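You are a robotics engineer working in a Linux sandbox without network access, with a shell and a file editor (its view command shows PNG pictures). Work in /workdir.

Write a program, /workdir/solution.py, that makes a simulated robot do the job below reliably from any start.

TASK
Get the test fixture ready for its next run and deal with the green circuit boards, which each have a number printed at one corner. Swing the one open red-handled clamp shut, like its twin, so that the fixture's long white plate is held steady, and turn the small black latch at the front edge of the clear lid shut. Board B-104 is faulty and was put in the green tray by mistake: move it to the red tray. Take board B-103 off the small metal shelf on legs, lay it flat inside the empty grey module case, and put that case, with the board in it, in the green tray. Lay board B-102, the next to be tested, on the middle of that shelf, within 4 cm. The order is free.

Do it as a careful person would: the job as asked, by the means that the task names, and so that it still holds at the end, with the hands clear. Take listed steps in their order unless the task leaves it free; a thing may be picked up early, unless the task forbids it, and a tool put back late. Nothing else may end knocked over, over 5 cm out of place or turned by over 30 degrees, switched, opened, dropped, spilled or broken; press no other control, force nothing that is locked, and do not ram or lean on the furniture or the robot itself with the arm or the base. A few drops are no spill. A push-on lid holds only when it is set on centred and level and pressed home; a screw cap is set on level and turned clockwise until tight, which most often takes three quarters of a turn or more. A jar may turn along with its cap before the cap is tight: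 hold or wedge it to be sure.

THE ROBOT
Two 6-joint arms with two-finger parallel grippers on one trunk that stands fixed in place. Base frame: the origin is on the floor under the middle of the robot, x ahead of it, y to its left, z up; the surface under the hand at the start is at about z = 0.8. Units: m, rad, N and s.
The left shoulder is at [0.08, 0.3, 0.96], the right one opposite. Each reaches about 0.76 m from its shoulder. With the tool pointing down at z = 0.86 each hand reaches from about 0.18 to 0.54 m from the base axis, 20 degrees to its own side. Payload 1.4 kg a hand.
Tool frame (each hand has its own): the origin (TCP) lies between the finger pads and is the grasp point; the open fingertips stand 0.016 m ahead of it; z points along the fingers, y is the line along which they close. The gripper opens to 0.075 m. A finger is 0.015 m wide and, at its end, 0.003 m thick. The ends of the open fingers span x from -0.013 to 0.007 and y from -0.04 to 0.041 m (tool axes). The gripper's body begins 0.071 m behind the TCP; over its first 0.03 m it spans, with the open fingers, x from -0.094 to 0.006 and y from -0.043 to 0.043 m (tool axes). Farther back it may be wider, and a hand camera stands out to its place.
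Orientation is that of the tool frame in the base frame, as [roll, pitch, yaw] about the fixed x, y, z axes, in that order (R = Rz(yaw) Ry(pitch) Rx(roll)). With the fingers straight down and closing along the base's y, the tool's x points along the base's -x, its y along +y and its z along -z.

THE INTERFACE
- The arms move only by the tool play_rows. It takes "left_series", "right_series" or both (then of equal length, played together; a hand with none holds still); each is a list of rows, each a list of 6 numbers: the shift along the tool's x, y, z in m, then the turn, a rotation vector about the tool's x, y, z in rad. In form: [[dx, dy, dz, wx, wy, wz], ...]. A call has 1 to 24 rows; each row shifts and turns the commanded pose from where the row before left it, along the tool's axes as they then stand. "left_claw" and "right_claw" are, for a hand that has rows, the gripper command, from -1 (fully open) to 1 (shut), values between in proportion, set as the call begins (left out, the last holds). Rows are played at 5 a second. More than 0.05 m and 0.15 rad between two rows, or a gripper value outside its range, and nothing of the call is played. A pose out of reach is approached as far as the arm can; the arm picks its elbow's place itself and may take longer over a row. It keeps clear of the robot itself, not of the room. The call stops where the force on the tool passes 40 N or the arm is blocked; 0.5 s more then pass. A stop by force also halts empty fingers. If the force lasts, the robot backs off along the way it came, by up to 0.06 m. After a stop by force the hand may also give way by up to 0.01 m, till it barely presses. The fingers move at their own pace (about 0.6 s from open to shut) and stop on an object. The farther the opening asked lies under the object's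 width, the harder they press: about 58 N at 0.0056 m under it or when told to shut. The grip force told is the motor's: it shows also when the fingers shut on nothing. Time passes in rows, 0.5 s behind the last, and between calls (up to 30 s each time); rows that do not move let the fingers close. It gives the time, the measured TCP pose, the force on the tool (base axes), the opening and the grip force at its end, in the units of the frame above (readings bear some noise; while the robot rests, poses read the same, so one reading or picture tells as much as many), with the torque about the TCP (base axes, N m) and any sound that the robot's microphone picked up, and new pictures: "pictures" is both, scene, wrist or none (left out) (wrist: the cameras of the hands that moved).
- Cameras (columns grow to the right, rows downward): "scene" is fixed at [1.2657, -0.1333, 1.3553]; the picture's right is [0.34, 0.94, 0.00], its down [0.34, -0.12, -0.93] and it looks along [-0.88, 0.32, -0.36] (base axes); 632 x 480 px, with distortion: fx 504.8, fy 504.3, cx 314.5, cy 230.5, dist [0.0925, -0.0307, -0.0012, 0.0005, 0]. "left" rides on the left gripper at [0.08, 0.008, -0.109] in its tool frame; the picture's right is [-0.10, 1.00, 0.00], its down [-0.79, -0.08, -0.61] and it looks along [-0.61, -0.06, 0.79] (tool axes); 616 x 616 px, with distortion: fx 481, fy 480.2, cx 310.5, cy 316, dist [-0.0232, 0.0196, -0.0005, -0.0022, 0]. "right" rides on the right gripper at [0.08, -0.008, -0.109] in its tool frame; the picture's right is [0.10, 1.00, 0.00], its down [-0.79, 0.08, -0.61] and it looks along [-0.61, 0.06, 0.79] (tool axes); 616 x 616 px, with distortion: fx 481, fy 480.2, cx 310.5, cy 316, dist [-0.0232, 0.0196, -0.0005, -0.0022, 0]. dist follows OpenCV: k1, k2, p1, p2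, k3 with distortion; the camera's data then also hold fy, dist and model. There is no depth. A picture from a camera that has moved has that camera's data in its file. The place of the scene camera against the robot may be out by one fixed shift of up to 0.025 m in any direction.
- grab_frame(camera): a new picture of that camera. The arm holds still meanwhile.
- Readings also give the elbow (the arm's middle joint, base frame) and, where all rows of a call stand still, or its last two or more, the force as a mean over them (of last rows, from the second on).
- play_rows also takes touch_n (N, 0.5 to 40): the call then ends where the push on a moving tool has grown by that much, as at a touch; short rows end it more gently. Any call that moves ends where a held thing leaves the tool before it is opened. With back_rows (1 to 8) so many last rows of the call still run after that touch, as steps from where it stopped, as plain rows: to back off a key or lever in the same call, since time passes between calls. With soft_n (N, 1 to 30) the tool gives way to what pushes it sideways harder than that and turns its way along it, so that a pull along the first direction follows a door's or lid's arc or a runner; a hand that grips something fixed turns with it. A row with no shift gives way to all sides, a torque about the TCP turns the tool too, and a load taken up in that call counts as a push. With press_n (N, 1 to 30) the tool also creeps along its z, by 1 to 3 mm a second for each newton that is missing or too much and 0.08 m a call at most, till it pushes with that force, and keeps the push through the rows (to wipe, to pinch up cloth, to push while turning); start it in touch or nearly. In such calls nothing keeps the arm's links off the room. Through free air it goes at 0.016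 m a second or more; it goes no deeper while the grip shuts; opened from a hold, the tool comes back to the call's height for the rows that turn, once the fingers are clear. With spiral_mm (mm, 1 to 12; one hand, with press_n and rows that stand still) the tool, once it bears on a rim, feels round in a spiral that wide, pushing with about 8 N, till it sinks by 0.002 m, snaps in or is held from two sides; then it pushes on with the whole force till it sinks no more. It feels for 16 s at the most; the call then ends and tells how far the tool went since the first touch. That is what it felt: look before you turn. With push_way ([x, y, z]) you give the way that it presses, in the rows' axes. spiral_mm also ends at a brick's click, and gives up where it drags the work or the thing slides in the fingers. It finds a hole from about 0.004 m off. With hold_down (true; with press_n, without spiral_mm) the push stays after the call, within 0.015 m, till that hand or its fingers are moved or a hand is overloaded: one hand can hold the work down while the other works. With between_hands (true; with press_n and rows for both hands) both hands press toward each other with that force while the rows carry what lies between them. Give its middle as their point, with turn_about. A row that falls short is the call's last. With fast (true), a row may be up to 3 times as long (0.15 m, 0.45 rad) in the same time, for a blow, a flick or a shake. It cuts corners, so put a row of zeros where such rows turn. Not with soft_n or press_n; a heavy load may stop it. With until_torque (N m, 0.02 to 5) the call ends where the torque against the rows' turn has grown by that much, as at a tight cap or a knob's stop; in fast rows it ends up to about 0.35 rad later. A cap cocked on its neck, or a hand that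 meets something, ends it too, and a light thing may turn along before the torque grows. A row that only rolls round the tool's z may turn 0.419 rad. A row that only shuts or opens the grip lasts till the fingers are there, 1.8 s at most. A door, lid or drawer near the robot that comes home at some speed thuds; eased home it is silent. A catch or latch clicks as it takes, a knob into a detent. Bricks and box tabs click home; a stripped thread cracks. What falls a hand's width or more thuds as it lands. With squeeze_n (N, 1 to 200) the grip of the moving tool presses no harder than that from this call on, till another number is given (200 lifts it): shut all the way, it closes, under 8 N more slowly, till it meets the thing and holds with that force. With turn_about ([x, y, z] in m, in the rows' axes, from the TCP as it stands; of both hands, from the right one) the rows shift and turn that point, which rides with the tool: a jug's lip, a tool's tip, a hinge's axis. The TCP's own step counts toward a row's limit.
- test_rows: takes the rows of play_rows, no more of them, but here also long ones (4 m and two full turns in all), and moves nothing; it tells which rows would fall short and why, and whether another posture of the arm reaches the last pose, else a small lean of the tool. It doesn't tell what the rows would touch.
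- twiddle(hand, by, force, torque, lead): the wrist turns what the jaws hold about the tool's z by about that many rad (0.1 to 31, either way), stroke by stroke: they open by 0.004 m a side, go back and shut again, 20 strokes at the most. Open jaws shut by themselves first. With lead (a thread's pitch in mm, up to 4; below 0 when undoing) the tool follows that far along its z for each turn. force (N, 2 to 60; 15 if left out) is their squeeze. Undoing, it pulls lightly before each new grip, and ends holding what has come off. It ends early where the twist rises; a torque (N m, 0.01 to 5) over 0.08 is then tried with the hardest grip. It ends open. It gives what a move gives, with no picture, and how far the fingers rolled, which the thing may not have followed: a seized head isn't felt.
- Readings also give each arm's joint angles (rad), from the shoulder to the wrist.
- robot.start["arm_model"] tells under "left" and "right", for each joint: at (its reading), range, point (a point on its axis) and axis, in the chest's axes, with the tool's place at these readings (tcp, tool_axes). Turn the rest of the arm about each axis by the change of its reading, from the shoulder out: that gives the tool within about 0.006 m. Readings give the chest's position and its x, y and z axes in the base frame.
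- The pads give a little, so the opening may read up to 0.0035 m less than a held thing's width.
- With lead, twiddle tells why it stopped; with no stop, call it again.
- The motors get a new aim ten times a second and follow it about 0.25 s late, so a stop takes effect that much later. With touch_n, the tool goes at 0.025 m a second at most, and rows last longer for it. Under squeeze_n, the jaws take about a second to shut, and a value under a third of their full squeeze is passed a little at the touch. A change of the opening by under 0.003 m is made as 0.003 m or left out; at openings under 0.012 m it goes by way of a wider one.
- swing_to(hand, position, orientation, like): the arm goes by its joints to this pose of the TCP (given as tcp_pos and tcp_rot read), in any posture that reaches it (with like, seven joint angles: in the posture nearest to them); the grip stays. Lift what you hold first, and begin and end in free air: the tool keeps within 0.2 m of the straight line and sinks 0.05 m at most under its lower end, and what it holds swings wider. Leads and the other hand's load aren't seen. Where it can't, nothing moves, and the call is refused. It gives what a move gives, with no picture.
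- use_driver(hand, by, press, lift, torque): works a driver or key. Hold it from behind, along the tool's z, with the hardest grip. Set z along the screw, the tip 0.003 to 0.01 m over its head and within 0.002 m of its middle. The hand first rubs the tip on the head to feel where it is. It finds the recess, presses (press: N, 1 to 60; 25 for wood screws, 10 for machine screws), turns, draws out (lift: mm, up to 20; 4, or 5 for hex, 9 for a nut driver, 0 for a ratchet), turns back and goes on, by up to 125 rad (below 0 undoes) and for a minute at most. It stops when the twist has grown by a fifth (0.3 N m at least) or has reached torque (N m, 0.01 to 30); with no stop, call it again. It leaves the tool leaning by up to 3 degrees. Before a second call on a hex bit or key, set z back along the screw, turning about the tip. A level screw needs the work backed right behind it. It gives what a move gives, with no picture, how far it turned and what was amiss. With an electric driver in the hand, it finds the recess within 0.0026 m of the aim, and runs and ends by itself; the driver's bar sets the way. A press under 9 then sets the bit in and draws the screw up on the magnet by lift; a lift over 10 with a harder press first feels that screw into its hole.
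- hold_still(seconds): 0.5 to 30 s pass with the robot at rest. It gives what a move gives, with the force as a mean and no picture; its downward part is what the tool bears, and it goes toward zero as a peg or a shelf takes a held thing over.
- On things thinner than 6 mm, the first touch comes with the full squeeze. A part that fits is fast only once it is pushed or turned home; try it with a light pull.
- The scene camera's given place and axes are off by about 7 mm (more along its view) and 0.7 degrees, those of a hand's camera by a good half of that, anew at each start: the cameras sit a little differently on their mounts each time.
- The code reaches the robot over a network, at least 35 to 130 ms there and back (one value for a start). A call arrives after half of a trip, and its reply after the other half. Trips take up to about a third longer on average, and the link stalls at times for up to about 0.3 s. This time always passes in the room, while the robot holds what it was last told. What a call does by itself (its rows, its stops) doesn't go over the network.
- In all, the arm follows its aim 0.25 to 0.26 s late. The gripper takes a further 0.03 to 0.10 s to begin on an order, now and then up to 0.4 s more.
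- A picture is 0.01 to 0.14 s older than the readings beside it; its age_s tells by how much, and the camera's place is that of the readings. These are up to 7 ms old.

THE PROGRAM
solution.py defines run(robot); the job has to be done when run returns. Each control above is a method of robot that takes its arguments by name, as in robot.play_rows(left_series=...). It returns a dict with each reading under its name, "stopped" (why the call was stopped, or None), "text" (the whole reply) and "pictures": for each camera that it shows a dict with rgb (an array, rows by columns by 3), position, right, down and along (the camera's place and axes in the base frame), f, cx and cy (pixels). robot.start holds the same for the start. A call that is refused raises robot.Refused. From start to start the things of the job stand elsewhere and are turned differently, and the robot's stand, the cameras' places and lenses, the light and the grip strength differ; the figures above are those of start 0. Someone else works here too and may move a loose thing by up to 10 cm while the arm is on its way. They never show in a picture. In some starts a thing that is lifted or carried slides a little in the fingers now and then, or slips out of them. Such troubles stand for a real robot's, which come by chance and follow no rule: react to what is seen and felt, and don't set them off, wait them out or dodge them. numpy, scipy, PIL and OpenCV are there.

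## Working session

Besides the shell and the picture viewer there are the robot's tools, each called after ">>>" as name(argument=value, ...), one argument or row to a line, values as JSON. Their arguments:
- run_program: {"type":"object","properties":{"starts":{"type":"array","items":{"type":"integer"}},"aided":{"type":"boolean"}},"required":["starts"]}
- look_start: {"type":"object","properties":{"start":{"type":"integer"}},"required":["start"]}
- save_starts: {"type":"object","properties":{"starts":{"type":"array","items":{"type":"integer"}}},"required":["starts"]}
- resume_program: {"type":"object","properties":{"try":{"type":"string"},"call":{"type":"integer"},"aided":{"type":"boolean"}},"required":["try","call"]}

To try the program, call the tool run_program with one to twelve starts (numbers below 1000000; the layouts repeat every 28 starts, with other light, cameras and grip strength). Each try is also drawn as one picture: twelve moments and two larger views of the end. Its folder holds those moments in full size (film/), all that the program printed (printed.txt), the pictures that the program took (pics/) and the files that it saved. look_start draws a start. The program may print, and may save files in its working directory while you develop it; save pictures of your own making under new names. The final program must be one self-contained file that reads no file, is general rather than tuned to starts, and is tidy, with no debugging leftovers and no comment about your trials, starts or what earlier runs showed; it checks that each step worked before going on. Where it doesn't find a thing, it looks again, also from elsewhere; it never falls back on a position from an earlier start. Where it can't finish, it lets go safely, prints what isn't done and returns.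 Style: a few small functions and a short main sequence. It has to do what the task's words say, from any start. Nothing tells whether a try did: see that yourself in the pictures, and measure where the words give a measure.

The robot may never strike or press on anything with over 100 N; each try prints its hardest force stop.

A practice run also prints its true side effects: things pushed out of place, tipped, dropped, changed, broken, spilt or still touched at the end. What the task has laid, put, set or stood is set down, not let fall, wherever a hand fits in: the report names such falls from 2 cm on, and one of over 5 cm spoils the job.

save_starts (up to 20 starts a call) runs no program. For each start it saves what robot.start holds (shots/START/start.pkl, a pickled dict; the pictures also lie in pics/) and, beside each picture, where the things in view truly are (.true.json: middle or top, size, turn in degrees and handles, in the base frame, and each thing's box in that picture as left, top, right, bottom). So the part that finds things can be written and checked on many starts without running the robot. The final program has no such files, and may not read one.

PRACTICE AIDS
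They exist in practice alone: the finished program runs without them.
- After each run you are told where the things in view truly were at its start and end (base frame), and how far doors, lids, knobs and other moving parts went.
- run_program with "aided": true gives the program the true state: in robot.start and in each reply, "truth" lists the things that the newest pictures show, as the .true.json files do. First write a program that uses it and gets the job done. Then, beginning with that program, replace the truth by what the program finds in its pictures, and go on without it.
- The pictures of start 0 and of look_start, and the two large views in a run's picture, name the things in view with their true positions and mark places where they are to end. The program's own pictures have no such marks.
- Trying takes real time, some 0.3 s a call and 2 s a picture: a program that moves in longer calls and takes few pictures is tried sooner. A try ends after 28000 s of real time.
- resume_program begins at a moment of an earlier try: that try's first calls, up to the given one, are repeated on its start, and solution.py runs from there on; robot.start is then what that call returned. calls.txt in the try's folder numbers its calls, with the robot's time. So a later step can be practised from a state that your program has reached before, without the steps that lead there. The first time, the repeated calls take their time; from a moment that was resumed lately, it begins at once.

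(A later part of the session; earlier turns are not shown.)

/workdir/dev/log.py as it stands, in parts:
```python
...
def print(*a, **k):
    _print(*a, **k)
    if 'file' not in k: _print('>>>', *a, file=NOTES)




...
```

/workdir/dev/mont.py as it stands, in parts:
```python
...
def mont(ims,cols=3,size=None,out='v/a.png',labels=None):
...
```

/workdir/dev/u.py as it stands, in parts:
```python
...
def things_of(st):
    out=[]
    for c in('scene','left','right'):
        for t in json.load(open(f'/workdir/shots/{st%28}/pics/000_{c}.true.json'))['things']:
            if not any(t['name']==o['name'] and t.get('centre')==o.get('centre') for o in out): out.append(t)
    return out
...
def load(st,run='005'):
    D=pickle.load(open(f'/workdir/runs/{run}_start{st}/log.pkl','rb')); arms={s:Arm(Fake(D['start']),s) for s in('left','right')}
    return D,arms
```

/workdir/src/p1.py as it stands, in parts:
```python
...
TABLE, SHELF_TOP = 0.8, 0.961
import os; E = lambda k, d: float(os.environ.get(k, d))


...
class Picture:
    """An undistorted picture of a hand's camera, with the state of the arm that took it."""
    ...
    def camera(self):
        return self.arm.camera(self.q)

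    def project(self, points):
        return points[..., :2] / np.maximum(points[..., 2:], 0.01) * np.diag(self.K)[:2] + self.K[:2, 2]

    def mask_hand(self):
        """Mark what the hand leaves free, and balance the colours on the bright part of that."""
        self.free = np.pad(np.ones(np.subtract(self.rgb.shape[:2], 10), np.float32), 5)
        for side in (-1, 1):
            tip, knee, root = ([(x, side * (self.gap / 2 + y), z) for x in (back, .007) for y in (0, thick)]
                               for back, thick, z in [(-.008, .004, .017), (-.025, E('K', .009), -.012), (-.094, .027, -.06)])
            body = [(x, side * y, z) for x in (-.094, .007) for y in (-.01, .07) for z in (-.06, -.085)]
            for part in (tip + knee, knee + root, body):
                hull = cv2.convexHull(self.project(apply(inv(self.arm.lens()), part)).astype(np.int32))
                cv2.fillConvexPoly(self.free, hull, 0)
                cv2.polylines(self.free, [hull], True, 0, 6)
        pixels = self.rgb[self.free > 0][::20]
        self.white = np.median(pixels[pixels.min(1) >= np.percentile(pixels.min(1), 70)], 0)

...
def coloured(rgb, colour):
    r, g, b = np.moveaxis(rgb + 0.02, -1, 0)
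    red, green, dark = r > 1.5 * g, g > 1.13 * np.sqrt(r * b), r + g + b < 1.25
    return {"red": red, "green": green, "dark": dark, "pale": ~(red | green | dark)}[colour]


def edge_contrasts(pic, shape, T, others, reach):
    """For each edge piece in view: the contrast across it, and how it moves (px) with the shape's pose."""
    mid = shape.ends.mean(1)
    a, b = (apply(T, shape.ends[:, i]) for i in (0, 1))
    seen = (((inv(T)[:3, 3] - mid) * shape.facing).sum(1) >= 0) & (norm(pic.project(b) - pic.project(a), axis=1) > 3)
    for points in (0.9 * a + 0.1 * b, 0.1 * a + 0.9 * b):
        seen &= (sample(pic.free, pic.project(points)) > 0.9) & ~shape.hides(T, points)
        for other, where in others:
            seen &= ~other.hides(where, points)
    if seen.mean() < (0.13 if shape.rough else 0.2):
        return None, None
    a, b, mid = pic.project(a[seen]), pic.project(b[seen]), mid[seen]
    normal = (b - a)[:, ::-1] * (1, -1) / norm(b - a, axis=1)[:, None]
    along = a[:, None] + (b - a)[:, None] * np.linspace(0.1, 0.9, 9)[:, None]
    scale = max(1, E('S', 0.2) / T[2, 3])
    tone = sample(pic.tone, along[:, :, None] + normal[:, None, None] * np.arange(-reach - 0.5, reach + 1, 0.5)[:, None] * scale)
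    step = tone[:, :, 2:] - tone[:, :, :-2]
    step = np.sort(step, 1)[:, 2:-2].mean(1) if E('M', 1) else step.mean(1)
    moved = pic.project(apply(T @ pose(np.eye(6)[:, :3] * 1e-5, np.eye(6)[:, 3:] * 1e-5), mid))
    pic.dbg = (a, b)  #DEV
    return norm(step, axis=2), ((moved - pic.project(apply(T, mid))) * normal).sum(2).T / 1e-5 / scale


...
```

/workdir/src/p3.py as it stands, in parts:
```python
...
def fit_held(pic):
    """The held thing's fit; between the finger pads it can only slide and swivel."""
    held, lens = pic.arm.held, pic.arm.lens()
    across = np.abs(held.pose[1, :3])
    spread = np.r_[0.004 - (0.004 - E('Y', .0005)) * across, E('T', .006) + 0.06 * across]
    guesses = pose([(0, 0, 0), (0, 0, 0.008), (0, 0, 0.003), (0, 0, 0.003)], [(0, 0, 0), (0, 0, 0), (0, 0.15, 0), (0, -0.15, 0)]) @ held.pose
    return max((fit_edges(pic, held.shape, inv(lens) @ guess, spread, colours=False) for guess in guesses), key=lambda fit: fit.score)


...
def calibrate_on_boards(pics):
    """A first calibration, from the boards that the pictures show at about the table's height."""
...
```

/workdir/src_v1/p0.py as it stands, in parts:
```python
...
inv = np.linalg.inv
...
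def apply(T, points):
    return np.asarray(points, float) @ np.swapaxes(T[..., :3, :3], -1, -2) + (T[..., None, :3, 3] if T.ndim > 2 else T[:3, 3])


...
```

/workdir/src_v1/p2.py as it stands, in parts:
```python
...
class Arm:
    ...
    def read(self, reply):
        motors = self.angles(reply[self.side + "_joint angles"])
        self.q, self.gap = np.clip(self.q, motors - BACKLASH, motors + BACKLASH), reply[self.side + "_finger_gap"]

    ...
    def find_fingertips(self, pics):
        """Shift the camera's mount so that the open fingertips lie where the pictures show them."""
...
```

```bash
cd /workdir && cat src/p5.py src/p6.py src/p8.py; cat build.py; cat dev/log.py
```

```text
from p4 import *

SURVEY = [(-15, .16, 1.02, 12), (20, .16, 1.02, 12), (55, .16, 1.02, 12), (55, .2, 1.07, 21), (25, .2, 1.07, 21),
          (-5, .2, 1.07, 21), (0, .22, 1.12, 31), (35, .22, 1.12, 31), (30, .35, 1.18, 40), (0, .35, 1.18, 40)]
TRAY_FLOOR, CASE_FLOOR = shift(z=0.0034), shift(z=0.0018)


def polar(arm, inward, r, z, tilt):
    azimuth = -np.sign(arm.base[1]) * inward * DEG
    return at((arm.base[0] + r * np.cos(azimuth), arm.base[1] + r * np.sin(azimuth), z), aim(azimuth, tilt * DEG))


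def home(arm):
    return polar(arm, -35, 0.2, 1.03, 15)


def best_view(arm, point, distance, obstacles, aside=0.):
    """The cost of the best tool pose that has the point in clear sight, and that pose."""
    swing, tilt, far = (grid.ravel() for grid in np.meshgrid(np.arange(-90, 91, 15) * DEG, np.arange(0, 61, 10) * DEG, (0.85, 1, 1.2, 1.45)))
    poses = at(point, aim(bearing(arm, point) + swing, tilt)) @ pose(-apply(arm.lens(), np.outer(far * distance, (0, -0.28, 1))))
    sight = (poses @ arm.lens())[:, :3, 3] - point
    cost = 3 * abs(far - 1) + 0.5 * (swing - aside) ** 2 + 2 * tilt ** 2
    clear = obstacles.distance(point + sight[:, None] * np.linspace(0.3, 1, 8)[:, None]).min(1) > 0.025
    cost[~clear | (obstacles.room(arm, poses, arm.gap) < 2 * MARGIN) | (arm.solve(poses)[1] < 0.005)] = np.inf
    return cost.min(), poses[cost.argmin()]


class World:
    """What is known of the things around the robot, and the arms that move among them."""

    def __init__(self, robot):
        self.arms, self.things = [Arm(robot, side) for side in ("left", "right")], {}
        self.sightings, self.seen, self.busy = [], {}, self.arms

    def obstacles(self, arm, without=None):
        """All that the arm must keep clear of, while the other arm is at home."""
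        other, = (other for other in self.arms if other is not arm)
        station = (self.things["shelf"].pose, STATION) if "shelf" in self.things else (np.eye(4), UNEXPLORED)
        parked = pose(other.base, (0, 0, bearing(other, home(other)[:3, 3]))), [(-130, 290, -70, 70, 40, 400)]
        return Obstacles([(frame, np.divide(boxes, 1000)) for frame, boxes in ((np.eye(4), ROOM), station, parked)]
                         + [(thing.pose, thing.shape.boxes) for name, thing in self.things.items() if name != without])

    def travel(self, arm, goal):
        """Send the other arm home, then take this one to the goal."""
        for mover, target in [(other, home(other)) for other in self.busy if other is not arm] + [(arm, goal)]:
            legs = route(mover, target, self.obstacles(mover))
            if legs is None:
                raise Trouble("no free way")
            for leg in legs:
                mover.go(leg)
        self.busy = [arm]

    def survey(self):
        """Find the things of the job, in a round of pictures by both hands."""
        pics = []
        for arm in self.arms:
            arm.open_to(0.075)
            for view in SURVEY:
                self.travel(arm, polar(arm, *view))
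                pics.append(arm.picture())
            arm.find_fingertips(pics[-len(SURVEY):])
        sightings = calibrate_on_boards(pics)
        for arm in self.arms[::-1] if sightings else ():
            board = Counter(s.thing for s in sightings).most_common(1)[0][0]
            for aside in (0, -0.7, 0.7)[:max(0, 6 - sum(s.arm is arm for s in sightings))]:
                cost, view = best_view(arm, board.pose[:3, 3], 0.3, self.obstacles(arm), aside)
                if np.isfinite(cost):
                    self.travel(arm, view)
                    pics.append(arm.picture())
        self.sightings = calibrate_on_boards(pics)
        for name, shape, z in (("shelf", SHELF, SHELF_TOP), ("green tray", GREEN_TRAY, TABLE), ("red tray", RED_TRAY, TABLE), ("case", CASE, TABLE)):
            places = locate([pic for pic in pics if z == TABLE or pic.camera()[2, 3] > z + 0.1], shape, z)
            if not places:
                raise Trouble(f"the {name} was not found")
            self.things[name] = Thing(shape, places[0])
        self.things["shelf"].pose = SHELF.nearest_twin(self.things["shelf"].pose, np.eye(4))
        self.things["B-104"] = Thing(BOARD, self.things["green tray"].pose @ TRAY_FLOOR)
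        self.things["B-103"] = Thing(BOARD, self.things["shelf"].pose)
        loose = [s.thing for s in self.sightings if norm(s.thing.pose[:3, 3] - self.things["B-104"].pose[:3, 3]) > 0.1]
        if not loose:
            raise Trouble("B-102 was not found")
        self.things["B-102"] = Thing(BOARD, levelled(min(loose, key=lambda board: norm(board.pose[:2, 3])).pose, TABLE))

    def look(self, arm, wanted=None):
        """Take a picture and learn from it; returns the pose of the wanted thing, which is also sought around its last place."""
        pic, things = arm.picture(), list(self.things.values())
        if arm.held:
            fit = fit_held(pic)
            note("held", fit, *([] if fit.pose is None else [(arm.lens() @ fit.pose - arm.held.pose)[:3, 3] * 1000]))  #DEV
            arm.held.seen = fit.score > 0.35
            arm.held.pose = arm.lens() @ fit.pose if arm.held.seen else arm.held.pose
        fits = {name: fit_near(pic, thing, things) for name, thing in self.things.items()}
        if wanted:
            fits[wanted] = max([fits[wanted], *fits_around(pic, self.things[wanted], things)], key=lambda fit: fit.score * fit.share ** 0.3)
        fits = {name: fit for name, fit in fits.items() if fit.score > 0.4 and (fit.share > 0.3 or name == wanted)}
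        self.sightings += [sighting(pic, self.things[name], fit) for name, fit in fits.items()
                           if alike(pic.camera() @ fit.pose, self.things[name].pose, 0.02, 0.1)]
        calibrate(self.sightings, (10, 4, 3))
        self.seen = {name: levelled(pic.camera() @ fit.pose, TABLE if self.things[name].shape.rough else None) for name, fit in fits.items()}
        if wanted in fits and not alike(self.seen[wanted], self.things[wanted].pose, 0.004, 0.04):
            self.things[wanted] = Thing(self.things[wanted].shape, self.seen[wanted], 0.003)
            self.sightings.append(sighting(pic, self.things[wanted], fits[wanted]))
        report(self, pic, fits, wanted)  #DEV
        return self.seen.get(wanted)

    def find(self, name):
        """Get a good look at a thing, at its last place and then round about it."""
        thing = self.things[name]
        for x, y, aside in (0, 0, 0), (0, 0, 0.7), (-.08, 0, 0), (.08, 0, 0), (0, -.1, -0.4), (0, .1, 0.4):
            point, distance = thing.pose[:3, 3] + (x, y, 0), 0.19 + 1.7 * thing.shape.half[0]
            views = {arm: best_view(arm, point, distance, self.obstacles(arm), aside) for arm in self.arms}
            arm = min(views, key=lambda arm: views[arm][0] - 0.3 * (arm in self.busy))
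            if np.isfinite(views[arm][0]):
                self.travel(arm, views[arm][1])
                if self.look(arm, name) is not None:
                    return
        raise Trouble(f"{name} was not found")
from p5 import *

Grip = namedtuple("Grip", "pose width cost")
BOARD_GRIPS = [(10, -3, 4, 90, 45.8, 0), (5, 3.2, 4, 0, 58.2, 1)]
CASE_GRIPS = [(61, 0, 3, 0, 26, 0), (-50.6, 0, 6, 90, 3.2, 0.5)]
YAWS = turn(2, np.arange(0, 360, 15) * DEG)


def grips(shape):
    """Ways to hold the shape, from rows of: fingertips' x, y, z (mm), azimuth (degrees), width (mm), cost."""
    return [Grip(shift(x / 1000, y / 1000, z / 1000 + 0.006 * abs(np.sin(tilt))) @ aim(azimuth * DEG + flip, tilt) @ shift(z=-0.016),
                 width / 1000, cost + (tilt / 0.6) ** 2)
            for x, y, z, azimuth, width, cost in (BOARD_GRIPS if shape is BOARD else CASE_GRIPS)
            for flip in (0, np.pi) for tilt in np.arange(-20, 61, 10) * DEG]


def opening(grip):
    return grip.width + 0.014


def hover(T):
    return shift(z=0.03) @ T @ shift(z=-0.02)


def effort(arm, poses, gap, obstacles):
    """How awkward each tool pose is, coming from above; infinite where the hand can't get there."""
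    reach = np.minimum(arm.solve(poses)[1], arm.solve(hover(poses))[1])
    cost, fine = np.full(reach.shape, np.inf), reach > 0.003
    fine[fine] = obstacles.room(arm, poses[fine], gap) > 0.001
    room = obstacles.room(arm, hover(poses[fine]), gap)
    cost[fine] = np.where(room > 0.004, 0.02 / reach[fine] + 0.01 / np.clip(room, 0.004, 0.03), np.inf)
    return cost


def efforts(world, shape, places, without=None):
    """The effort for each arm, grip and place of the shape."""
    return np.array([[effort(arm, places @ grip.pose, opening(grip), obstacles) + grip.cost / 2 for grip in grips(shape)]
                     for arm, obstacles in ((arm, world.obstacles(arm, without)) for arm in world.arms)])


def spots(world, name, shape):
    """Free places on the table, near both arms, to put a thing down for a while."""
    taken = Obstacles([(thing.pose, np.c_[thing.shape.boxes.min((0, 2)), thing.shape.boxes.max((0, 2))])
                       for other, thing in world.things.items() if other != name] + [(world.things["shelf"].pose, np.divide(STATION, 1000))])
    places = np.array([shift(x, y, TABLE) @ yaw for x in np.arange(0.24, 0.45, 0.04) for y in np.arange(-0.32, 0.33, 0.04) for yaw in YAWS[::2]])
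    return places[taken.distance(apply(places, shape.ends[:, 0])).min(1) > 0.015]


def plan(world, name, goals):
    """The arm and grip for the next move of a thing, and the spots to go by if it can't go straight to a goal."""
    thing = world.things[name]
    start, end = efforts(world, thing.shape, thing.pose[None])[..., 0], efforts(world, thing.shape, goals, name).min(-1)
    cost, between = start + end, None
    plan.dbg = [cost.min()]  #DEV
    if cost.min() > 6:
        places = spots(world, name, thing.shape)
        middle = efforts(world, thing.shape, places, name)
        onward = (middle + end[..., None]).min((0, 1))
        carry = sum(norm(places[:, :3, 3] - T[:3, 3], axis=1) for T in (thing.pose, goals[0]))
        relay = start[..., None] + middle + onward + 0.5 + 1.5 * carry
        plan.dbg.append((len(places), relay.min()))  #DEV
        if relay.min() < cost.min():
            cost, between = relay.min(-1), places[relay.min((0, 1)) < relay.min() + 0.3]
    if np.isinf(cost.min()):
        raise Trouble(f"no grip on {name} leads to its goal")
    arm, grip = np.unravel_index(cost.argmin(), cost.shape)
    return world.arms[arm], grips(thing.shape)[grip], between


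class Load:
    """A thing in the hand: its pose in the tool's frame, and whether the last picture showed it there."""

    def __init__(self, name, shape, where, grip):
        self.name, self.shape, self.pose, self.grip, self.seen = name, shape, where, grip, True


def lift(arm):
    start = arm.tool()
    arm.follow(np.concatenate([arm.between(start, shift(z=0.02) @ start, 0.007), arm.between(shift(z=0.02) @ start, hover(start), 0.01)]))


def pick(world, arm, name, grip):
    """Take a thing up, from where a last look shows it."""
    arm.open_to(opening(grip))
    world.travel(arm, hover(world.things[name].pose @ grip.pose))
    where = world.look(arm, name)
    if where is None or not alike(hover(where @ grip.pose), arm.tool(), 0.02, 0.2):
        raise Trouble("it is no longer where it was")
    arm.settle(shift(z=0.02) @ where @ grip.pose, 0.002)
    arm.settle(where @ grip.pose, 0.0015)
    arm.open_to(0)
    note("gripped", arm.gap * 1000, grip.width * 1000)  #DEV
    if not -0.0045 < arm.gap - grip.width < 0.002:
        arm.open_to(opening(grip))
        lift(arm)
        raise Trouble("the grip missed")
    arm.held = Load(name, world.things.pop(name).shape, inv(arm.tool()) @ where, grip)
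    lift(arm)
    world.look(arm)


def easiest(world, arm, goals):
    """The index of the goal for the held thing that the hand gets to best."""
    poses = goals @ inv(arm.held.pose)
    cost = effort(arm, poses, opening(arm.held.grip), world.obstacles(arm))
    if np.isinf(cost.min()):
        raise Trouble("the goal is out of reach with this grip")
    return (cost + 0.1 * norm(arm.solve(poses)[0] - arm.q, axis=1)).argmin()


def release(world, arm, z=None):
    held, arm.held = arm.held, None
    world.things[held.name] = Thing(held.shape, levelled(arm.tool() @ held.pose, z), 0.003)
    arm.open_to(opening(held.grip))
    lift(arm)
    world.look(arm, held.name)


def place(world, arm, support, places):
    """Set the held thing down at one of the places, which are given in its support's frame (None: the base frame)."""
    def target(height=0.):
        return shift(z=height) @ frame @ goal @ inv(arm.held.pose)

    frame = world.things[support].pose if support else np.eye(4)
    goal = places[easiest(world, arm, frame @ places)]
    world.travel(arm, hover(target()))
    loose = support if support != "shelf" else None
    if world.look(arm, loose) is None and loose:
        raise Trouble(f"the {support} is no longer where it was")
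    frame = world.seen.get(loose, frame)
    if not alike(hover(target()), arm.tool(), 0.02, 0.2):
        goal = places[easiest(world, arm, frame @ places)]
        world.travel(arm, hover(target()))
    arm.settle(target(0.02), 0.002)
    for _ in range(3 if support == "case" else 0):
        frame = frame if world.look(arm, support) is None else world.seen[support]
        if alike(at(np.r_[target()[:2, 3], arm.tool()[2, 3]], target()), arm.tool(), 0.0008, 0.015):
            break
        arm.settle(target(0.018), 0.0007)
    arm.settle(target(-0.001), 0.0025)
    world.look(arm, loose)  #DEV
    release(world, arm)


def let_go(world, name):
    """After a trouble: set down what is still held, or note that it fell."""
    for arm in world.arms:
        if arm.held:
            world.look(arm)
            if arm.held.seen:
                place(world, arm, None, spots(world, name, arm.held.shape))
            else:
                release(world, arm, TABLE)


def bring(world, name, support, places, tolerance):
    """Bring a thing to one of the places in its support's frame (None: the base frame), unless it is there."""
    for _ in range(7):
        try:
            for wanted in (support, name):
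                if wanted and wanted not in world.seen:
                    world.find(wanted)
            goals = world.things[support].pose @ places if support else places
            off = six(inv(goals) @ world.things[name].pose)
            if ((norm(off[:, :2], axis=1) < tolerance) & (abs(off[:, 2]) < 0.004) & (abs(off[:, 5]) < 0.2)).any():
                return True
            arm, grip, between = plan(world, name, goals)
            note("PLAN", name, arm.side, grip.width, np.arccos(-grip.pose[2, 2]) / DEG, between is not None, plan.dbg)  #DEV
            pick(world, arm, name, grip)
            place(world, arm, *((support, places) if between is None else (None, between)))
        except Trouble as trouble:
            print(f"{name}: {trouble}")
            let_go(world, name)
            world.seen = {}
    return False


def ready_case(world):
    """Move the empty case to where a board goes in well, if it doesn't lie so."""
    now = efforts(world, BOARD, world.things["case"].pose @ CASE_FLOOR @ YAWS[::12]).min()
    note("case ease", now)  #DEV
    if now < 1.35:
        return True
    places = spots(world, "case", CASE)
    ease = np.min([efforts(world, BOARD, places @ CASE_FLOOR @ flip, "case")[:, :len(grips(BOARD)) // 2] for flip in YAWS[::12]], (0, 1, 2))
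    ease += 1.5 * norm(places[:, :3, 3] - world.things["case"].pose[:3, 3], axis=1)
    return bring(world, "case", None, places[ease < ease.min() + 0.15], 0.02)
from p6 import *


def run(robot):
    world = World(robot)
    world.survey()
    note({n: t.pose[:3, 3] * 1000 for n, t in world.things.items()})  #DEV
    print(bring(world, "B-104", "red tray", TRAY_FLOOR @ YAWS, 0.03))
    world.find("case")
    print(ready_case(world))
    print(bring(world, "B-103", "case", CASE_FLOOR @ YAWS[::12], 0.005))
    del world.things["B-103"]
    world.things["case"].shape = FULL_CASE
    print(bring(world, "case", "green tray", TRAY_FLOOR @ YAWS[[0, 1, 2, 10, 11, 12, 13, 14, 22, 23]] @ shift(-0.006), 0.025))
    print(bring(world, "B-102", "shelf", YAWS, 0.02))
    world.travel(world.busy[0], home(world.busy[0]))
"""build.py [dev files...]: joins src/p*.py into solution.py; with dev files, keeps #DEV lines and appends them."""
import sys,glob,re
dev=sys.argv[1:]; out=[]
for f in sorted(glob.glob('/workdir/src/p?.py'))+[f'/workdir/dev/{d}.py' for d in dev]:
    L=[l for l in open(f).read().split('\n') if not re.match(r'from (p\d|u) import \*',l) and (dev or not l.rstrip().endswith('#DEV'))]
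    out.append('\n'.join(L).strip('\n'))
open('/workdir/solution.py','w').write('\n\n\n'.join(out)+'\n')
import py_compile; py_compile.compile('/workdir/solution.py',doraise=True); print(sum(o.count('\n')+3 for o in out),'lines')
import pickle, time
LOG = []
np.set_printoptions(precision=1, suppress=True, linewidth=200)
LAST = {}
NOTES = open('notes.txt', 'w')
_print = print


def print(*a, **k):
    _print(*a, **k)
    if 'file' not in k: _print('>>>', *a, file=NOTES)




def note(*a):
    a = [f"{x.score:.2f}/{x.share:.2f}" if isinstance(x, Fit) else f"{x:.3g}" if isinstance(x, float) else x for x in a]
    print(f"[{LAST.get('n', 0)}]", *a, file=NOTES, flush=True)


def true_poses():
    tr = LAST.get('truth') or []
    tr = tr['things'] if isinstance(tr, dict) else tr
    out = []
    for t in tr:
        n = t['name']
        if n == 'circuit board' and 'yaw' in t: out.append((BOARD, pose(t['centre'][:2] + [t['centre'][2] - .009], [0, 0, t['yaw'] * DEG]), t['tilt']))
        if n == 'grey module case' and 'yaw' in t: out.append((CASE, pose(t['centre'][:2] + [t['centre'][2] - .0073], [0, 0, (t['yaw'] + 90) * DEG]) @ shift(-.0085), t['tilt']))
        if n in ('pass tray', 'reject tray'): out.append((GREEN_TRAY if n[0] == 'p' else RED_TRAY, pose(t['centre'][:2] + [.8], [0, 0, (t['yaw'] + 90) * DEG]), 0))
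        if n == 'pick-off shelf': out.append((SHELF, shift(*t['top']) @ shift(y=-.011), 0))
    return out


def versus(shape, T):
    c = [(norm(P[:3, 3] - T[:3, 3]), shape.nearest_twin(P, T), tilt) for s, P, tilt in true_poses() if s is shape or (s is CASE and shape is FULL_CASE)]
    if not c: return ''
    d, P, tilt = min(c, key=lambda c: c[0])
    return f"{(T - P)[:3, 3] * 1000}{six(inv(P) @ levelled(T))[5] / DEG:.1f}" + (f" tilt{tilt}" if tilt else '')


def report(world, pic, fits, wanted):
    arm = pic.arm
    line = [f"{n} {f.score:.2f}/{f.share:.2f}{versus(world.things[n].shape, world.seen[n])}" for n, f in fits.items()]
    if arm.held:
        T = arm.tool() @ arm.held.pose
        line.append(f"HELD tilt {np.arccos(min(T[2, 2], 1)) / DEG:.1f} {versus(arm.held.shape, T)}")
    note(f"look#{len(LOG) - 1}", arm.side[0], wanted, '|', ' | '.join(line))
    LOG[-1].update(wanted=wanted, errors=arm.errors, mount=arm.mount, q=arm.q, gap=arm.gap, held=arm.held and (SHAPES.index(arm.held.shape), arm.held.pose),
                   things={n: (SHAPES.index(t.shape), t.pose) for n, t in world.things.items()}, fits={n: tuple(f) for n, f in fits.items()})


SHAPES = [BOARD, CASE, FULL_CASE, SHELF, GREEN_TRAY, RED_TRAY]
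_picture = Arm.picture


def picture(self):
    pic = _picture(self)
    LOG[-1].update(errors=self.errors, mount=self.mount, q=self.q, gap=self.gap)
    return pic


Arm.picture = picture


class Spy:
    def __init__(s, robot): s.robot, s.start, s.Refused = robot, robot.start, robot.Refused

    def __getattr__(s, name):
        def call(**k):
            r = getattr(s.robot, name)(**k); LAST['n'] = LAST.get('n', 0) + 1
            if name == 'grab_frame':
                LAST['truth'] = r.get('truth'); d = dict(r['pictures'][k['camera']]); d['rgb'] = cv2.imencode('.png', d['rgb'][:480])[1]
                LOG.append(dict(side=k['camera'], data=d, truth=r.get('truth'), call=LAST['n']))
            else: LAST['reply'] = r
            if r.get('stopped'): note('STOPPED', r['text'][:400])
            return r
        return call


_run = run


def run(robot):
    t0 = time.time()
    try: _run(Spy(robot))
    finally:
        note('real', time.time() - t0, 'sim', LAST.get('reply', {}).get('time'))
        pickle.dump(dict(log=LOG, start=dict(robot.start)), open('log.pkl', 'wb'))
```

```bash
cd /workdir && ls runs && cat dev/t19.py && cat dev/u.py dev/show.py dev/mont.py && cat dev/t18.py && cat py
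```

```text
003_start0
004_start11
004_start12
005_start1
005_start13
005_start2
005_start3
005_start35
005_start4
005_start44
005_start8
006_start4
007_start0
007_start4
008_start4
008_start7
009_start3
from u import *
ims=[];lab=[]
for st in (4,1,2,3):
    D,arms=load(st)
    for l in D['log']:
        if l['tag'] in('lid latch','console-side clamp lever'): ims.append(l['data']['rgb'][:330,:,::-1]); lab.append(f"{st} {l['side']} {l['tag']}")
print(lab)
mont(ims[:12],3,labels=lab)
import sys,json,pickle,time,glob; sys.path.insert(0,'/workdir/src'); sys.path.append('/workdir/dev')
from p1 import *
from mont import mont
np.set_printoptions(precision=2,suppress=True,linewidth=200)
def tcp(d,s): return pose(d[s+'_tcp_pos'],Rotation.from_euler('xyz',d[s+'_tcp_rot']).as_rotvec())
def campose(data): return pose(data['position'],Rotation.from_matrix(np.c_[data['right'],data['down'],data['along']]).as_rotvec())
def draw(pic,im=None):
    im=pic.rgb[...,::-1].astype(np.uint8).copy() if im is None else im
    for a,b,w in zip(*pic.dbg,pic.dbgw): cv2.line(im,tuple((a*16).astype(int)),tuple((b*16).astype(int)),(0,int(255*w),255-int(255*w)),1,cv2.LINE_AA,4)
    return im
def things_of(st):
    out=[]
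    for c in('scene','left','right'):
        for t in json.load(open(f'/workdir/shots/{st%28}/pics/000_{c}.true.json'))['things']:
            if not any(t['name']==o['name'] and t.get('centre')==o.get('centre') for o in out): out.append(t)
    return out
def truth_poses(things):
    P={}; g=[t for t in things if t['name']=='pass tray']
    for t in things:
        n=t['name']
        if n=='grey module case': P['case']=pose(t['centre'][:2]+[t['foot_top_z'][0]],[0,0,(t['yaw']+90)*DEG])@shift(-.0085)
        if n in('pass tray','reject tray'): P['green tray' if n[0]=='p' else 'red tray']=pose(t['centre'][:2]+[.8],[0,0,(t['yaw']+90)*DEG])
        if n=='pick-off shelf': P['shelf']=shift(*t['top'])@shift(y=-.011)
        if n=='circuit board':
            z=t['foot_top_z'][0]; P['B-103' if z>.9 else 'B-104' if z>.802 else 'B-102']=pose(t['centre'][:2]+[z],[0,0,t['yaw']*DEG])
    return P
from p2 import *
class Fake:
    def __init__(s,start): s.start=start
def load(st,run='005'):
    D=pickle.load(open(f'/workdir/runs/{run}_start{st}/log.pkl','rb')); arms={s:Arm(Fake(D['start']),s) for s in('left','right')}
    return D,arms
"""show.py run idx... : pictures of a run with the model drawn in"""
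from u import *
from p5 import *
SHAPES=[BOARD,CASE,FULL_CASE,SHELF,GREEN_TRAY,RED_TRAY]
def getlog(run):
    return pickle.load(open(glob.glob(f'/workdir/runs/{run}*/log.pkl')[0],'rb'))
def restore(D,i):
    l=D['log'][i]; a=Arm(Fake(D['start']),l['side']); a.errors,a.mount,a.q,a.gap=l['errors'],l['mount'],l['q'],l['gap']
    if l.get('held'): a.held=Thing(SHAPES[l['held'][0]],l['held'][1])
    d=dict(l['data']); d['rgb']=cv2.imdecode(d['rgb'],1)
    return Picture(d,a),{n:Thing(SHAPES[s],T) for n,(s,T) in l.get('things',{}).items()},l
def wire(im,pic,shape,T,col):
    if T[2,3]<.03: return
    for a,b in pic.project(apply(T,shape.ends.reshape(-1,3))).reshape(-1,2,2):
        if abs(a).max()<2000 and abs(b).max()<2000: cv2.line(im,tuple((a*16).astype(int)),tuple(((a+(b-a)*.4)*16).astype(int)),col,1,cv2.LINE_AA,4)
if __name__=='__main__':
    D=getlog(sys.argv[1]); ims=[]; raw='raw' in sys.argv; idx=[int(i) for i in sys.argv[2:] if i!='raw']
    for i in idx:
        pic,things,l=restore(D,i); im=pic.rgb[...,::-1].astype(np.uint8).copy()
        if not raw:
            for n,t in things.items(): wire(im,pic,t.shape,inv(pic.camera())@t.pose,(0,255,0) if n in l['fits'] else (0,128,255))
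            if pic.arm.held: wire(im,pic,pic.arm.held.shape,inv(pic.arm.lens())@pic.arm.held.pose,(255,0,255))
        ims.append(im[:440])
    mont(ims,min(3,len(ims)),labels=idx)
import cv2,numpy as np,sys
def mont(ims,cols=3,size=None,out='v/a.png',labels=None):
    ims=[cv2.imread(i) if isinstance(i,str) else i.copy() for i in ims]
    if size is None: size=ims[0].shape[1::-1]
    ims=[cv2.resize(i,size,interpolation=cv2.INTER_AREA if i.shape[1]>size[0] else cv2.INTER_CUBIC) for i in ims]
    if labels:
        for i,l in zip(ims,labels): cv2.putText(i,str(l),(4,16),0,.5,(0,255,255),1,cv2.LINE_AA)
    while len(ims)%cols: ims.append(np.zeros_like(ims[0]))
    cv2.imwrite(out,np.vstack([np.hstack(ims[i:i+cols]) for i in range(0,len(ims),cols)]))
from u import *
from p3 import *
from multiprocessing import Pool
cv2.setNumThreads(1)
def job(st):
    D,arms=load(st); P=truth_poses(things_of(st)); pics=[]; out=[]; t0=time.time()
    for l in D['log']:
        if l['tag'] in('survey','pick-off shelf'): a=arms[l['side']]; a.q=l['q']; a.gap=l['gap']; pics.append(Picture(l['data'],a)); pics[-1].tag=l['tag']
    for a in arms.values(): a.find_fingertips([p for p in pics if p.arm is a])
    S=calibrate_on_boards([p for p in pics if p.tag=='survey']); out.append(f"== {st} sightings {[sum(s.arm is a for s in S) for a in arms.values()]} {time.time()-t0:.0f}s")
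    out[-1]+=str([(t.pose[:2,3],sum(s.thing is t for s in S)) for t in dict.fromkeys(s.thing for s in S)]).replace('array','')
    for shape,z,names in((GREEN_TRAY,.8,['green tray']),(RED_TRAY,.8,['red tray']),(CASE,.8,['case']),(SHELF,.961,['shelf'])):
        F=locate(pics if z<.9 else [p for p in pics if p.q[1:4].sum()<2.7],shape,z); m=names[0]; line=f'{m:10s}'
        for T,sup in zip(F[:3],locate.dbg):
            e=six(inv(P[m])@T) if m in P else np.zeros(6); per=90 if m=='shelf' else 180 if 'tray' in m else 360
            line+=f" | {sup:.2f} d={norm(e[:3])*1000:.0f} y={(e[5]/DEG+per/2)%per-per/2:.0f}"
        out.append(line)
    return '\n'.join(out)+f' {time.time()-t0:.0f}s'
if __name__=='__main__': print('\n'.join(Pool(2).map(job,(1,2,3,4,8,13,35,44),1)))
#!/bin/bash
cd /workdir; OMP_NUM_THREADS=1 OPENBLAS_NUM_THREADS=1 python3 -W ignore "$@"
```

View /workdir/start0/pics/000_scene.png

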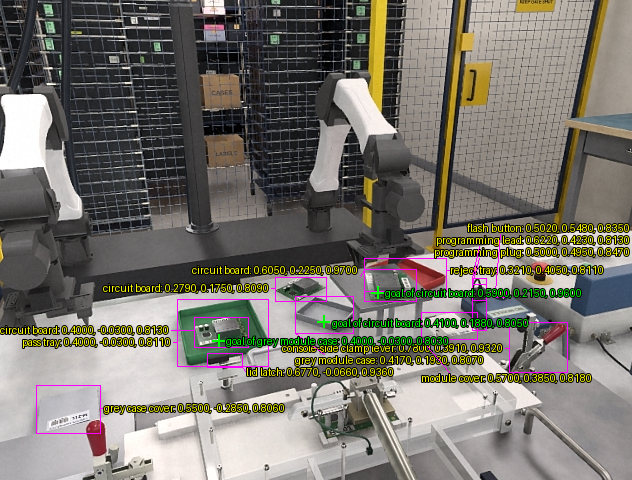

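```bash
cd /workdir && ./py dev/t19.py && python3 -c "
import json
for c in ('scene','left','right'):
    for t in json.load(open(f'/workdir/shots/0/pics/000_{c}.true.json'))['things']:
        if 'clamp' in t['name'] or 'latch' in t['name'] or 'lid' in t['name'] or 'shelf' in t['name']: print(c,t)
"
```

```text
['4 left lid latch', '4 left console-side clamp lever', '4 right lid latch', '1 left console-side clamp lever', '1 right lid latch', '2 left console-side clamp lever', '2 right lid latch', '3 left console-side clamp lever', '3 right lid latch', '3 right console-side clamp lever']
scene {'name': 'console-side clamp lever', 'centre': [0.78, 0.391, 0.932], 'handles': [[0.78, 0.406, 0.941]], 'moves': 'turns', 'axis': [-1.0, 0.0, 0.0], 'pivot': [0.78, 0.346, 0.9], 'now': 58.0, 'shut_open': [0.0, 58.0], 'box': [509, 322, 567, 372]}
scene {'name': 'lid latch', 'centre': [0.677, -0.066, 0.936], 'handles': [[0.677, -0.073, 0.94]], 'moves': 'turns', 'axis': [0.0, 0.0, 1.0], 'pivot': [0.678, -0.065, 0.891], 'now': 90.0, 'shut_open': [0.0, 90.0], 'box': [207, 353, 242, 367]}
scene {'name': 'pick-off shelf', 'top': [0.59, 0.226, 0.961], 'size': [0.104, 0.126], 'yaw': 90.0}
left {'name': 'console-side clamp lever', 'centre': [0.78, 0.391, 0.932], 'handles': [[0.78, 0.406, 0.941]], 'moves': 'turns', 'axis': [-1.0, 0.0, 0.0], 'pivot': [0.78, 0.346, 0.9], 'now': 58.0, 'shut_open': [0.0, 58.0]}
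left {'name': 'lid latch', 'centre': [0.677, -0.066, 0.936], 'handles': [[0.677, -0.073, 0.94]], 'moves': 'turns', 'axis': [0.0, 0.0, 1.0], 'pivot': [0.678, -0.065, 0.891], 'now': 90.0, 'shut_open': [0.0, 90.0]}
left {'name': 'pick-off shelf', 'top': [0.59, 0.226, 0.961], 'size': [0.104, 0.126], 'yaw': 90.0}
right {'name': 'console-side clamp lever', 'centre': [0.78, 0.391, 0.932], 'handles': [[0.78, 0.406, 0.941]], 'moves': 'turns', 'axis': [-1.0, 0.0, 0.0], 'pivot': [0.78, 0.346, 0.9], 'now': 58.0, 'shut_open': [0.0, 58.0]}
right {'name': 'lid latch', 'centre': [0.677, -0.066, 0.936], 'handles': [[0.677, -0.073, 0.94]], 'moves': 'turns', 'axis': [0.0, 0.0, 1.0], 'pivot': [0.678, -0.065, 0.891], 'now': 90.0, 'shut_open': [0.0, 90.0]}
right {'name': 'pick-off shelf', 'top': [0.59, 0.226, 0.961], 'size': [0.104, 0.126], 'yaw': 90.0}
```

View /workdir/v/a.png

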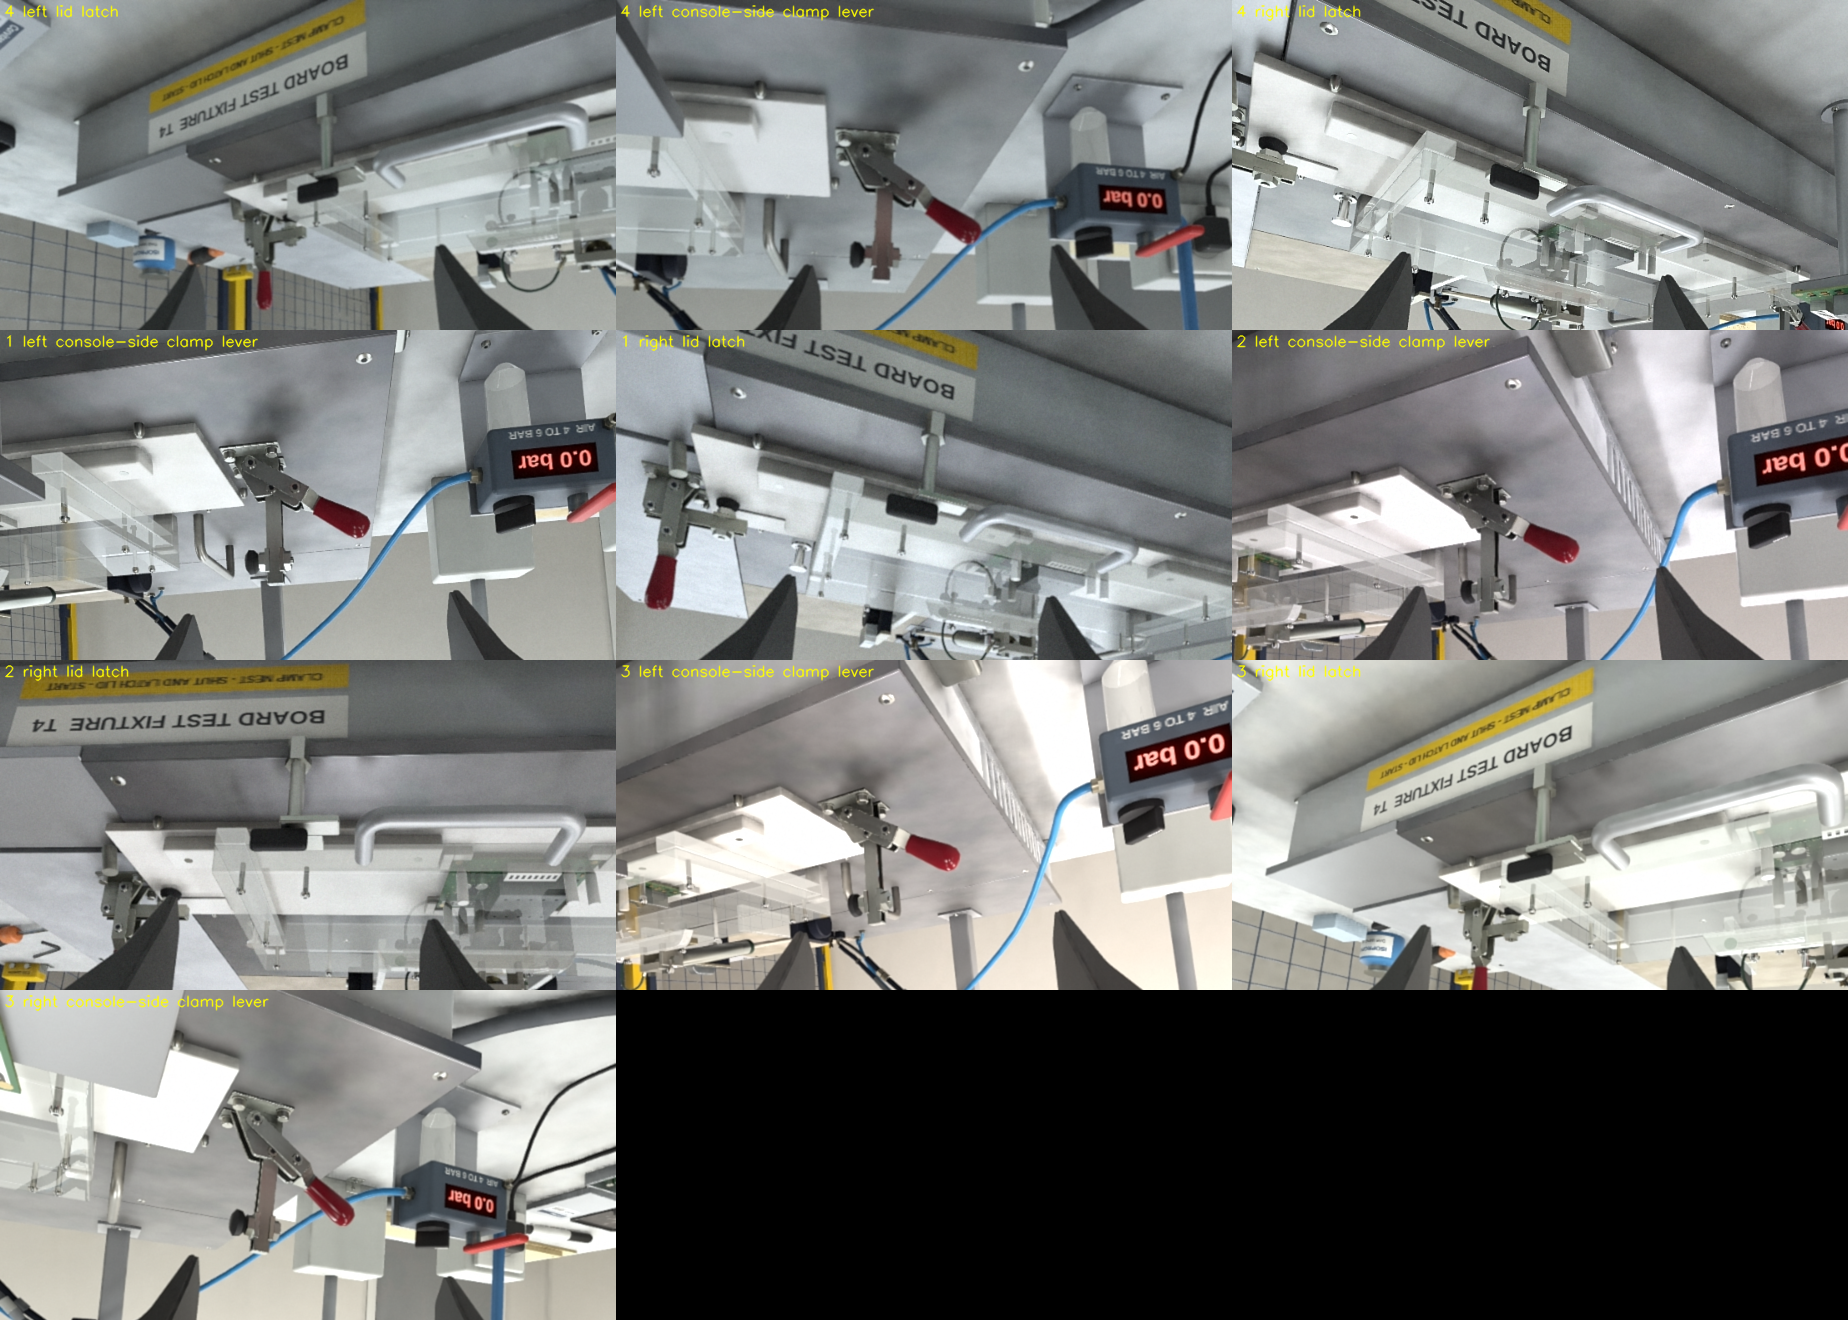

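```bash
cd /workdir && python3 - <<'E'
import re
s=open('src/p1.py').read()
s=s.replace("import os; E = lambda k, d: float(os.environ.get(k, d))\n","")
s=s.replace("E('K', .009)",".009").replace("E('S', 0.2)","0.2")
s=s.replace("""    step = tone[:, :, 2:] - tone[:, :, :-2]
    step = np.sort(step, 1)[:, 2:-2].mean(1) if E('M', 1) else step.mean(1)
""","""    step = np.sort(tone[:, :, 2:] - tone[:, :, :-2], 1)[:, 2:-2].mean(1)
""")
s=re.sub(r"mid \*\* E\('P', 2\) / .*, 0\)\n","mid ** 2 / (mid ** 2 + faint ** 2 + (0.25 * mid.max(1, keepdims=True)) ** 2), 0)\n",s)
open('src/p1.py','w').write(s)
s=open('src/p3.py').read()
s=s.replace("0.004 - (0.004 - E('Y', .0005)) * across, E('T', .006) + 0.06 * across","0.004 - 0.0035 * across, 0.006 + 0.06 * across")
open('src/p3.py','w').write(s)
s=open('dev/log.py').read()
s=s.replace("d['rgb'][:480]","d['rgb']")
open('dev/log.py','w').write(s)
E
grep -n "E(" src/*.py; grep -n "strength = " src/p1.py; time ./py dev/t18.py
```

```text
142:    strength = np.where((mid > left) & (mid >= right), mid ** 2 / (mid ** 2 + faint ** 2 + (0.25 * mid.max(1, keepdims=True)) ** 2), 0)
== 1 sightings [7, 5] 7s[(([ 0.31, -0.  ]), 11), (([ 0.45, -0.18]), 1)]
green tray | 1.51 d=13 y=-0 | 0.05 d=62 y=-1
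red tray   | 1.27 d=3 y=-0
case       | 0.76 d=4 y=-0
shelf      | 1.11 d=6 y=-0 | 0.10 d=442 y=-1 | 0.09 d=202 y=-0 22s
== 2 sightings [5, 5] 6s[(([ 0.26, -0.14]), 8), (([ 0.4 , -0.33]), 2)]
green tray | 0.94 d=7 y=0
red tray   | 1.41 d=0 y=0
case       | 1.28 d=8 y=0 | 0.08 d=571 y=22 | 0.04 d=522 y=-65
shelf      | 1.16 d=7 y=-1 | 0.39 d=458 y=0 | 0.16 d=489 y=0 20s
== 3 sightings [0, 7] 5s[(([ 0.26, -0.23]), 5), (([ 0.39, -0.43]), 2)]
green tray | 0.44 d=6 y=-1 | 0.16 d=982 y=-89
red tray   | 1.37 d=0 y=0
case       | 0.68 d=7 y=-1 | 0.43 d=48 y=1
shelf      | 0.83 d=8 y=-0 | 0.19 d=493 y=0 | 0.12 d=277 y=-1 21s
== 4 sightings [5, 8] 6s[(([0.24, 0.15]), 8), (([ 0.62, -0.49]), 3), (([ 0.4 , -0.03]), 2)]
green tray | 1.07 d=0 y=0 | 0.04 d=0 y=0
red tray   | 0.46 d=4 y=-2
case       | 1.23 d=2 y=0 | 0.04 d=541 y=90 | 0.04 d=274 y=2
shelf      | 0.60 d=4 y=1 | 0.30 d=502 y=1 | 0.16 d=126 y=0 22s
== 8 sightings [6, 12] 6s[(([ 0.31, -0.  ]), 12), (([ 0.44, -0.18]), 6)]
green tray | 1.26 d=6 y=0
red tray   | 1.06 d=7 y=0
case       | 1.06 d=6 y=-1
shelf      | 0.84 d=15 y=-0 | 0.13 d=445 y=-1 | 0.10 d=212 y=-0 21s
== 13 sightings [2, 5] 6s[(([ 0.25, -0.13]), 6), (([ 0.4 , -0.33]), 1)]
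green tray | 0.89 d=12 y=1 | 0.04 d=828 y=2
red tray   | 1.43 d=0 y=0
case       | 1.17 d=9 y=1 | 0.11 d=544 y=112
shelf      | 1.17 d=13 y=1 | 0.26 d=462 y=-0 | 0.23 d=494 y=0 20s
== 35 sightings [3, 10] 6s[(([ 0.26, -0.04]), 10), (([ 0.4 , -0.23]), 3)]
green tray | 1.37 d=3 y=-0
red tray   | 1.03 d=11 y=-0
case       | 0.56 d=7 y=-1
shelf      | 1.53 d=10 y=-0 | 0.11 d=462 y=-1 | 0.08 d=353 y=0 19s
== 44 sightings [7, 4] 6s[(([0.29, 0.16]), 11)]
green tray | 1.26 d=0 y=0
red tray   | 0.24 d=2 y=-1
case       | 0.73 d=4 y=-1 | 0.06 d=634 y=16 | 0.05 d=473 y=69
shelf      | 0.95 d=4 y=-1 | 0.37 d=502 y=0 | 0.10 d=197 y=-0 19s
real	1m23.558s
user	2m42.664s
sys	0m0.617s
```

```bash
cd /workdir && cat > dev/t30.py <<'E'
from u import *
from p3 import *
from multiprocessing import Pool
cv2.setNumThreads(1)
def job(st):
    D,arms=load(st); pics=[]; views=[]
    for l in D['log']:
        a=arms[l['side']]; a.q=l['q']; a.gap=l['gap']
        if l['tag']=='survey': pics.append(Picture(l['data'],a))
        if l['tag'] in('lid latch','console-side clamp lever'): views.append((l['tag'],Picture(l['data'],a)))
    for a in arms.values(): a.find_fingertips([p for p in pics if p.arm is a])
    calibrate_on_boards(pics)
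    T={t['name']:t for t in things_of(st)}
    for _,p in views: p.mask_hand()
    return [(st,tag,p,T[tag]['pivot']) for tag,p in views]
if __name__=='__main__':
    R=sum(Pool(2).map(job,(1,2,3,4,8,13,35,44),1),[])
    for r in R: r[2].arm.robot=None
    pickle.dump(R,open('dev/levers.pkl','wb')); print(len(R))
E
./py dev/t30.py && cat > dev/t31.py <<'E'
from u import *
from p3 import *
R=pickle.load(open('dev/levers.pkl','rb')); ims=[]
for st,tag,p,piv in R:
    c=np.add(piv,(0,-.008,.049) if 'latch' in tag else (0,.06,.041)); pc=apply(inv(p.camera()),c); u,v=p.project(pc).astype(int)
    im=np.pad(p.rgb[...,::-1].astype(np.uint8),((80,80),(80,80),(0,0)))[v+25:v+135,u+15:u+145].copy()
    rgb=np.pad(p.rgb/p.white,((80,80),(80,80),(0,0)))[v+25:v+135,u+15:u+145]
    m=coloured(rgb,'dark' if 'latch' in tag else 'red')
    im=cv2.resize(im,None,fx=2,fy=2,interpolation=cv2.INTER_CUBIC); cs=cv2.findContours(cv2.resize(m.astype(np.uint8),None,fx=2,fy=2),cv2.RETR_LIST,cv2.CHAIN_APPROX_NONE)[0]
    cv2.drawContours(im,cs,-1,(0,255,0),1); cv2.circle(im,(130,110),2,(0,255,255),-1); ims.append(im); print(st,tag[:5],p.arm.side,pc*1000,p.camera()[:3,3]-c)
mont(ims,7,labels=[r[0] for r in R])
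E
./py dev/t31.py
```

```text
19
1 conso left [ 27.62 -95.18 323.06] [-0.32 -0.    0.11]
1 lid l right [ -8.77 -77.02 261.04] [-0.23 -0.06  0.13]
2 conso left [ 11.87 -75.54 322.31] [-0.29  0.1   0.11]
2 lid l right [-14.01 -73.48 246.01] [-0.21  0.04  0.14]
3 conso left [ 12.38 -94.44 316.29] [-0.29  0.1   0.11]
3 lid l right [  1.66 -63.   267.5 ] [-0.21  0.14  0.12]
3 conso right [ 16.14 -75.8  329.42] [-0.29 -0.14  0.1 ]
4 lid l left [ 15.73 -81.76 297.87] [-0.25  0.14  0.11]
4 conso left [ 27.91 -66.42 313.29] [-0.29 -0.08  0.11]
4 lid l right [-15.42 -73.54 259.37] [-0.21 -0.11  0.12]
8 conso left [ 16.81 -69.63 339.66] [-0.33  0.01  0.11]
8 lid l right [-19.18 -74.39 267.35] [-0.24 -0.05  0.13]
13 conso left [ -1.25 -84.79 305.18] [-0.28  0.1   0.12]
13 lid l right [ -7.3  -68.91 233.69] [-0.2   0.04  0.13]
35 conso left [  2.58 -98.64 288.61] [-0.28  0.02  0.13]
35 lid l right [-20.   -59.61 247.85] [-0.22  0.    0.13]
44 lid l left [-10.03 -70.88 304.12] [-0.26  0.15  0.11]
44 conso left [ 13.09 -70.81 299.69] [-0.28 -0.05  0.11]
44 lid l right [-13.06 -77.68 261.95] [-0.22 -0.11  0.13]
```

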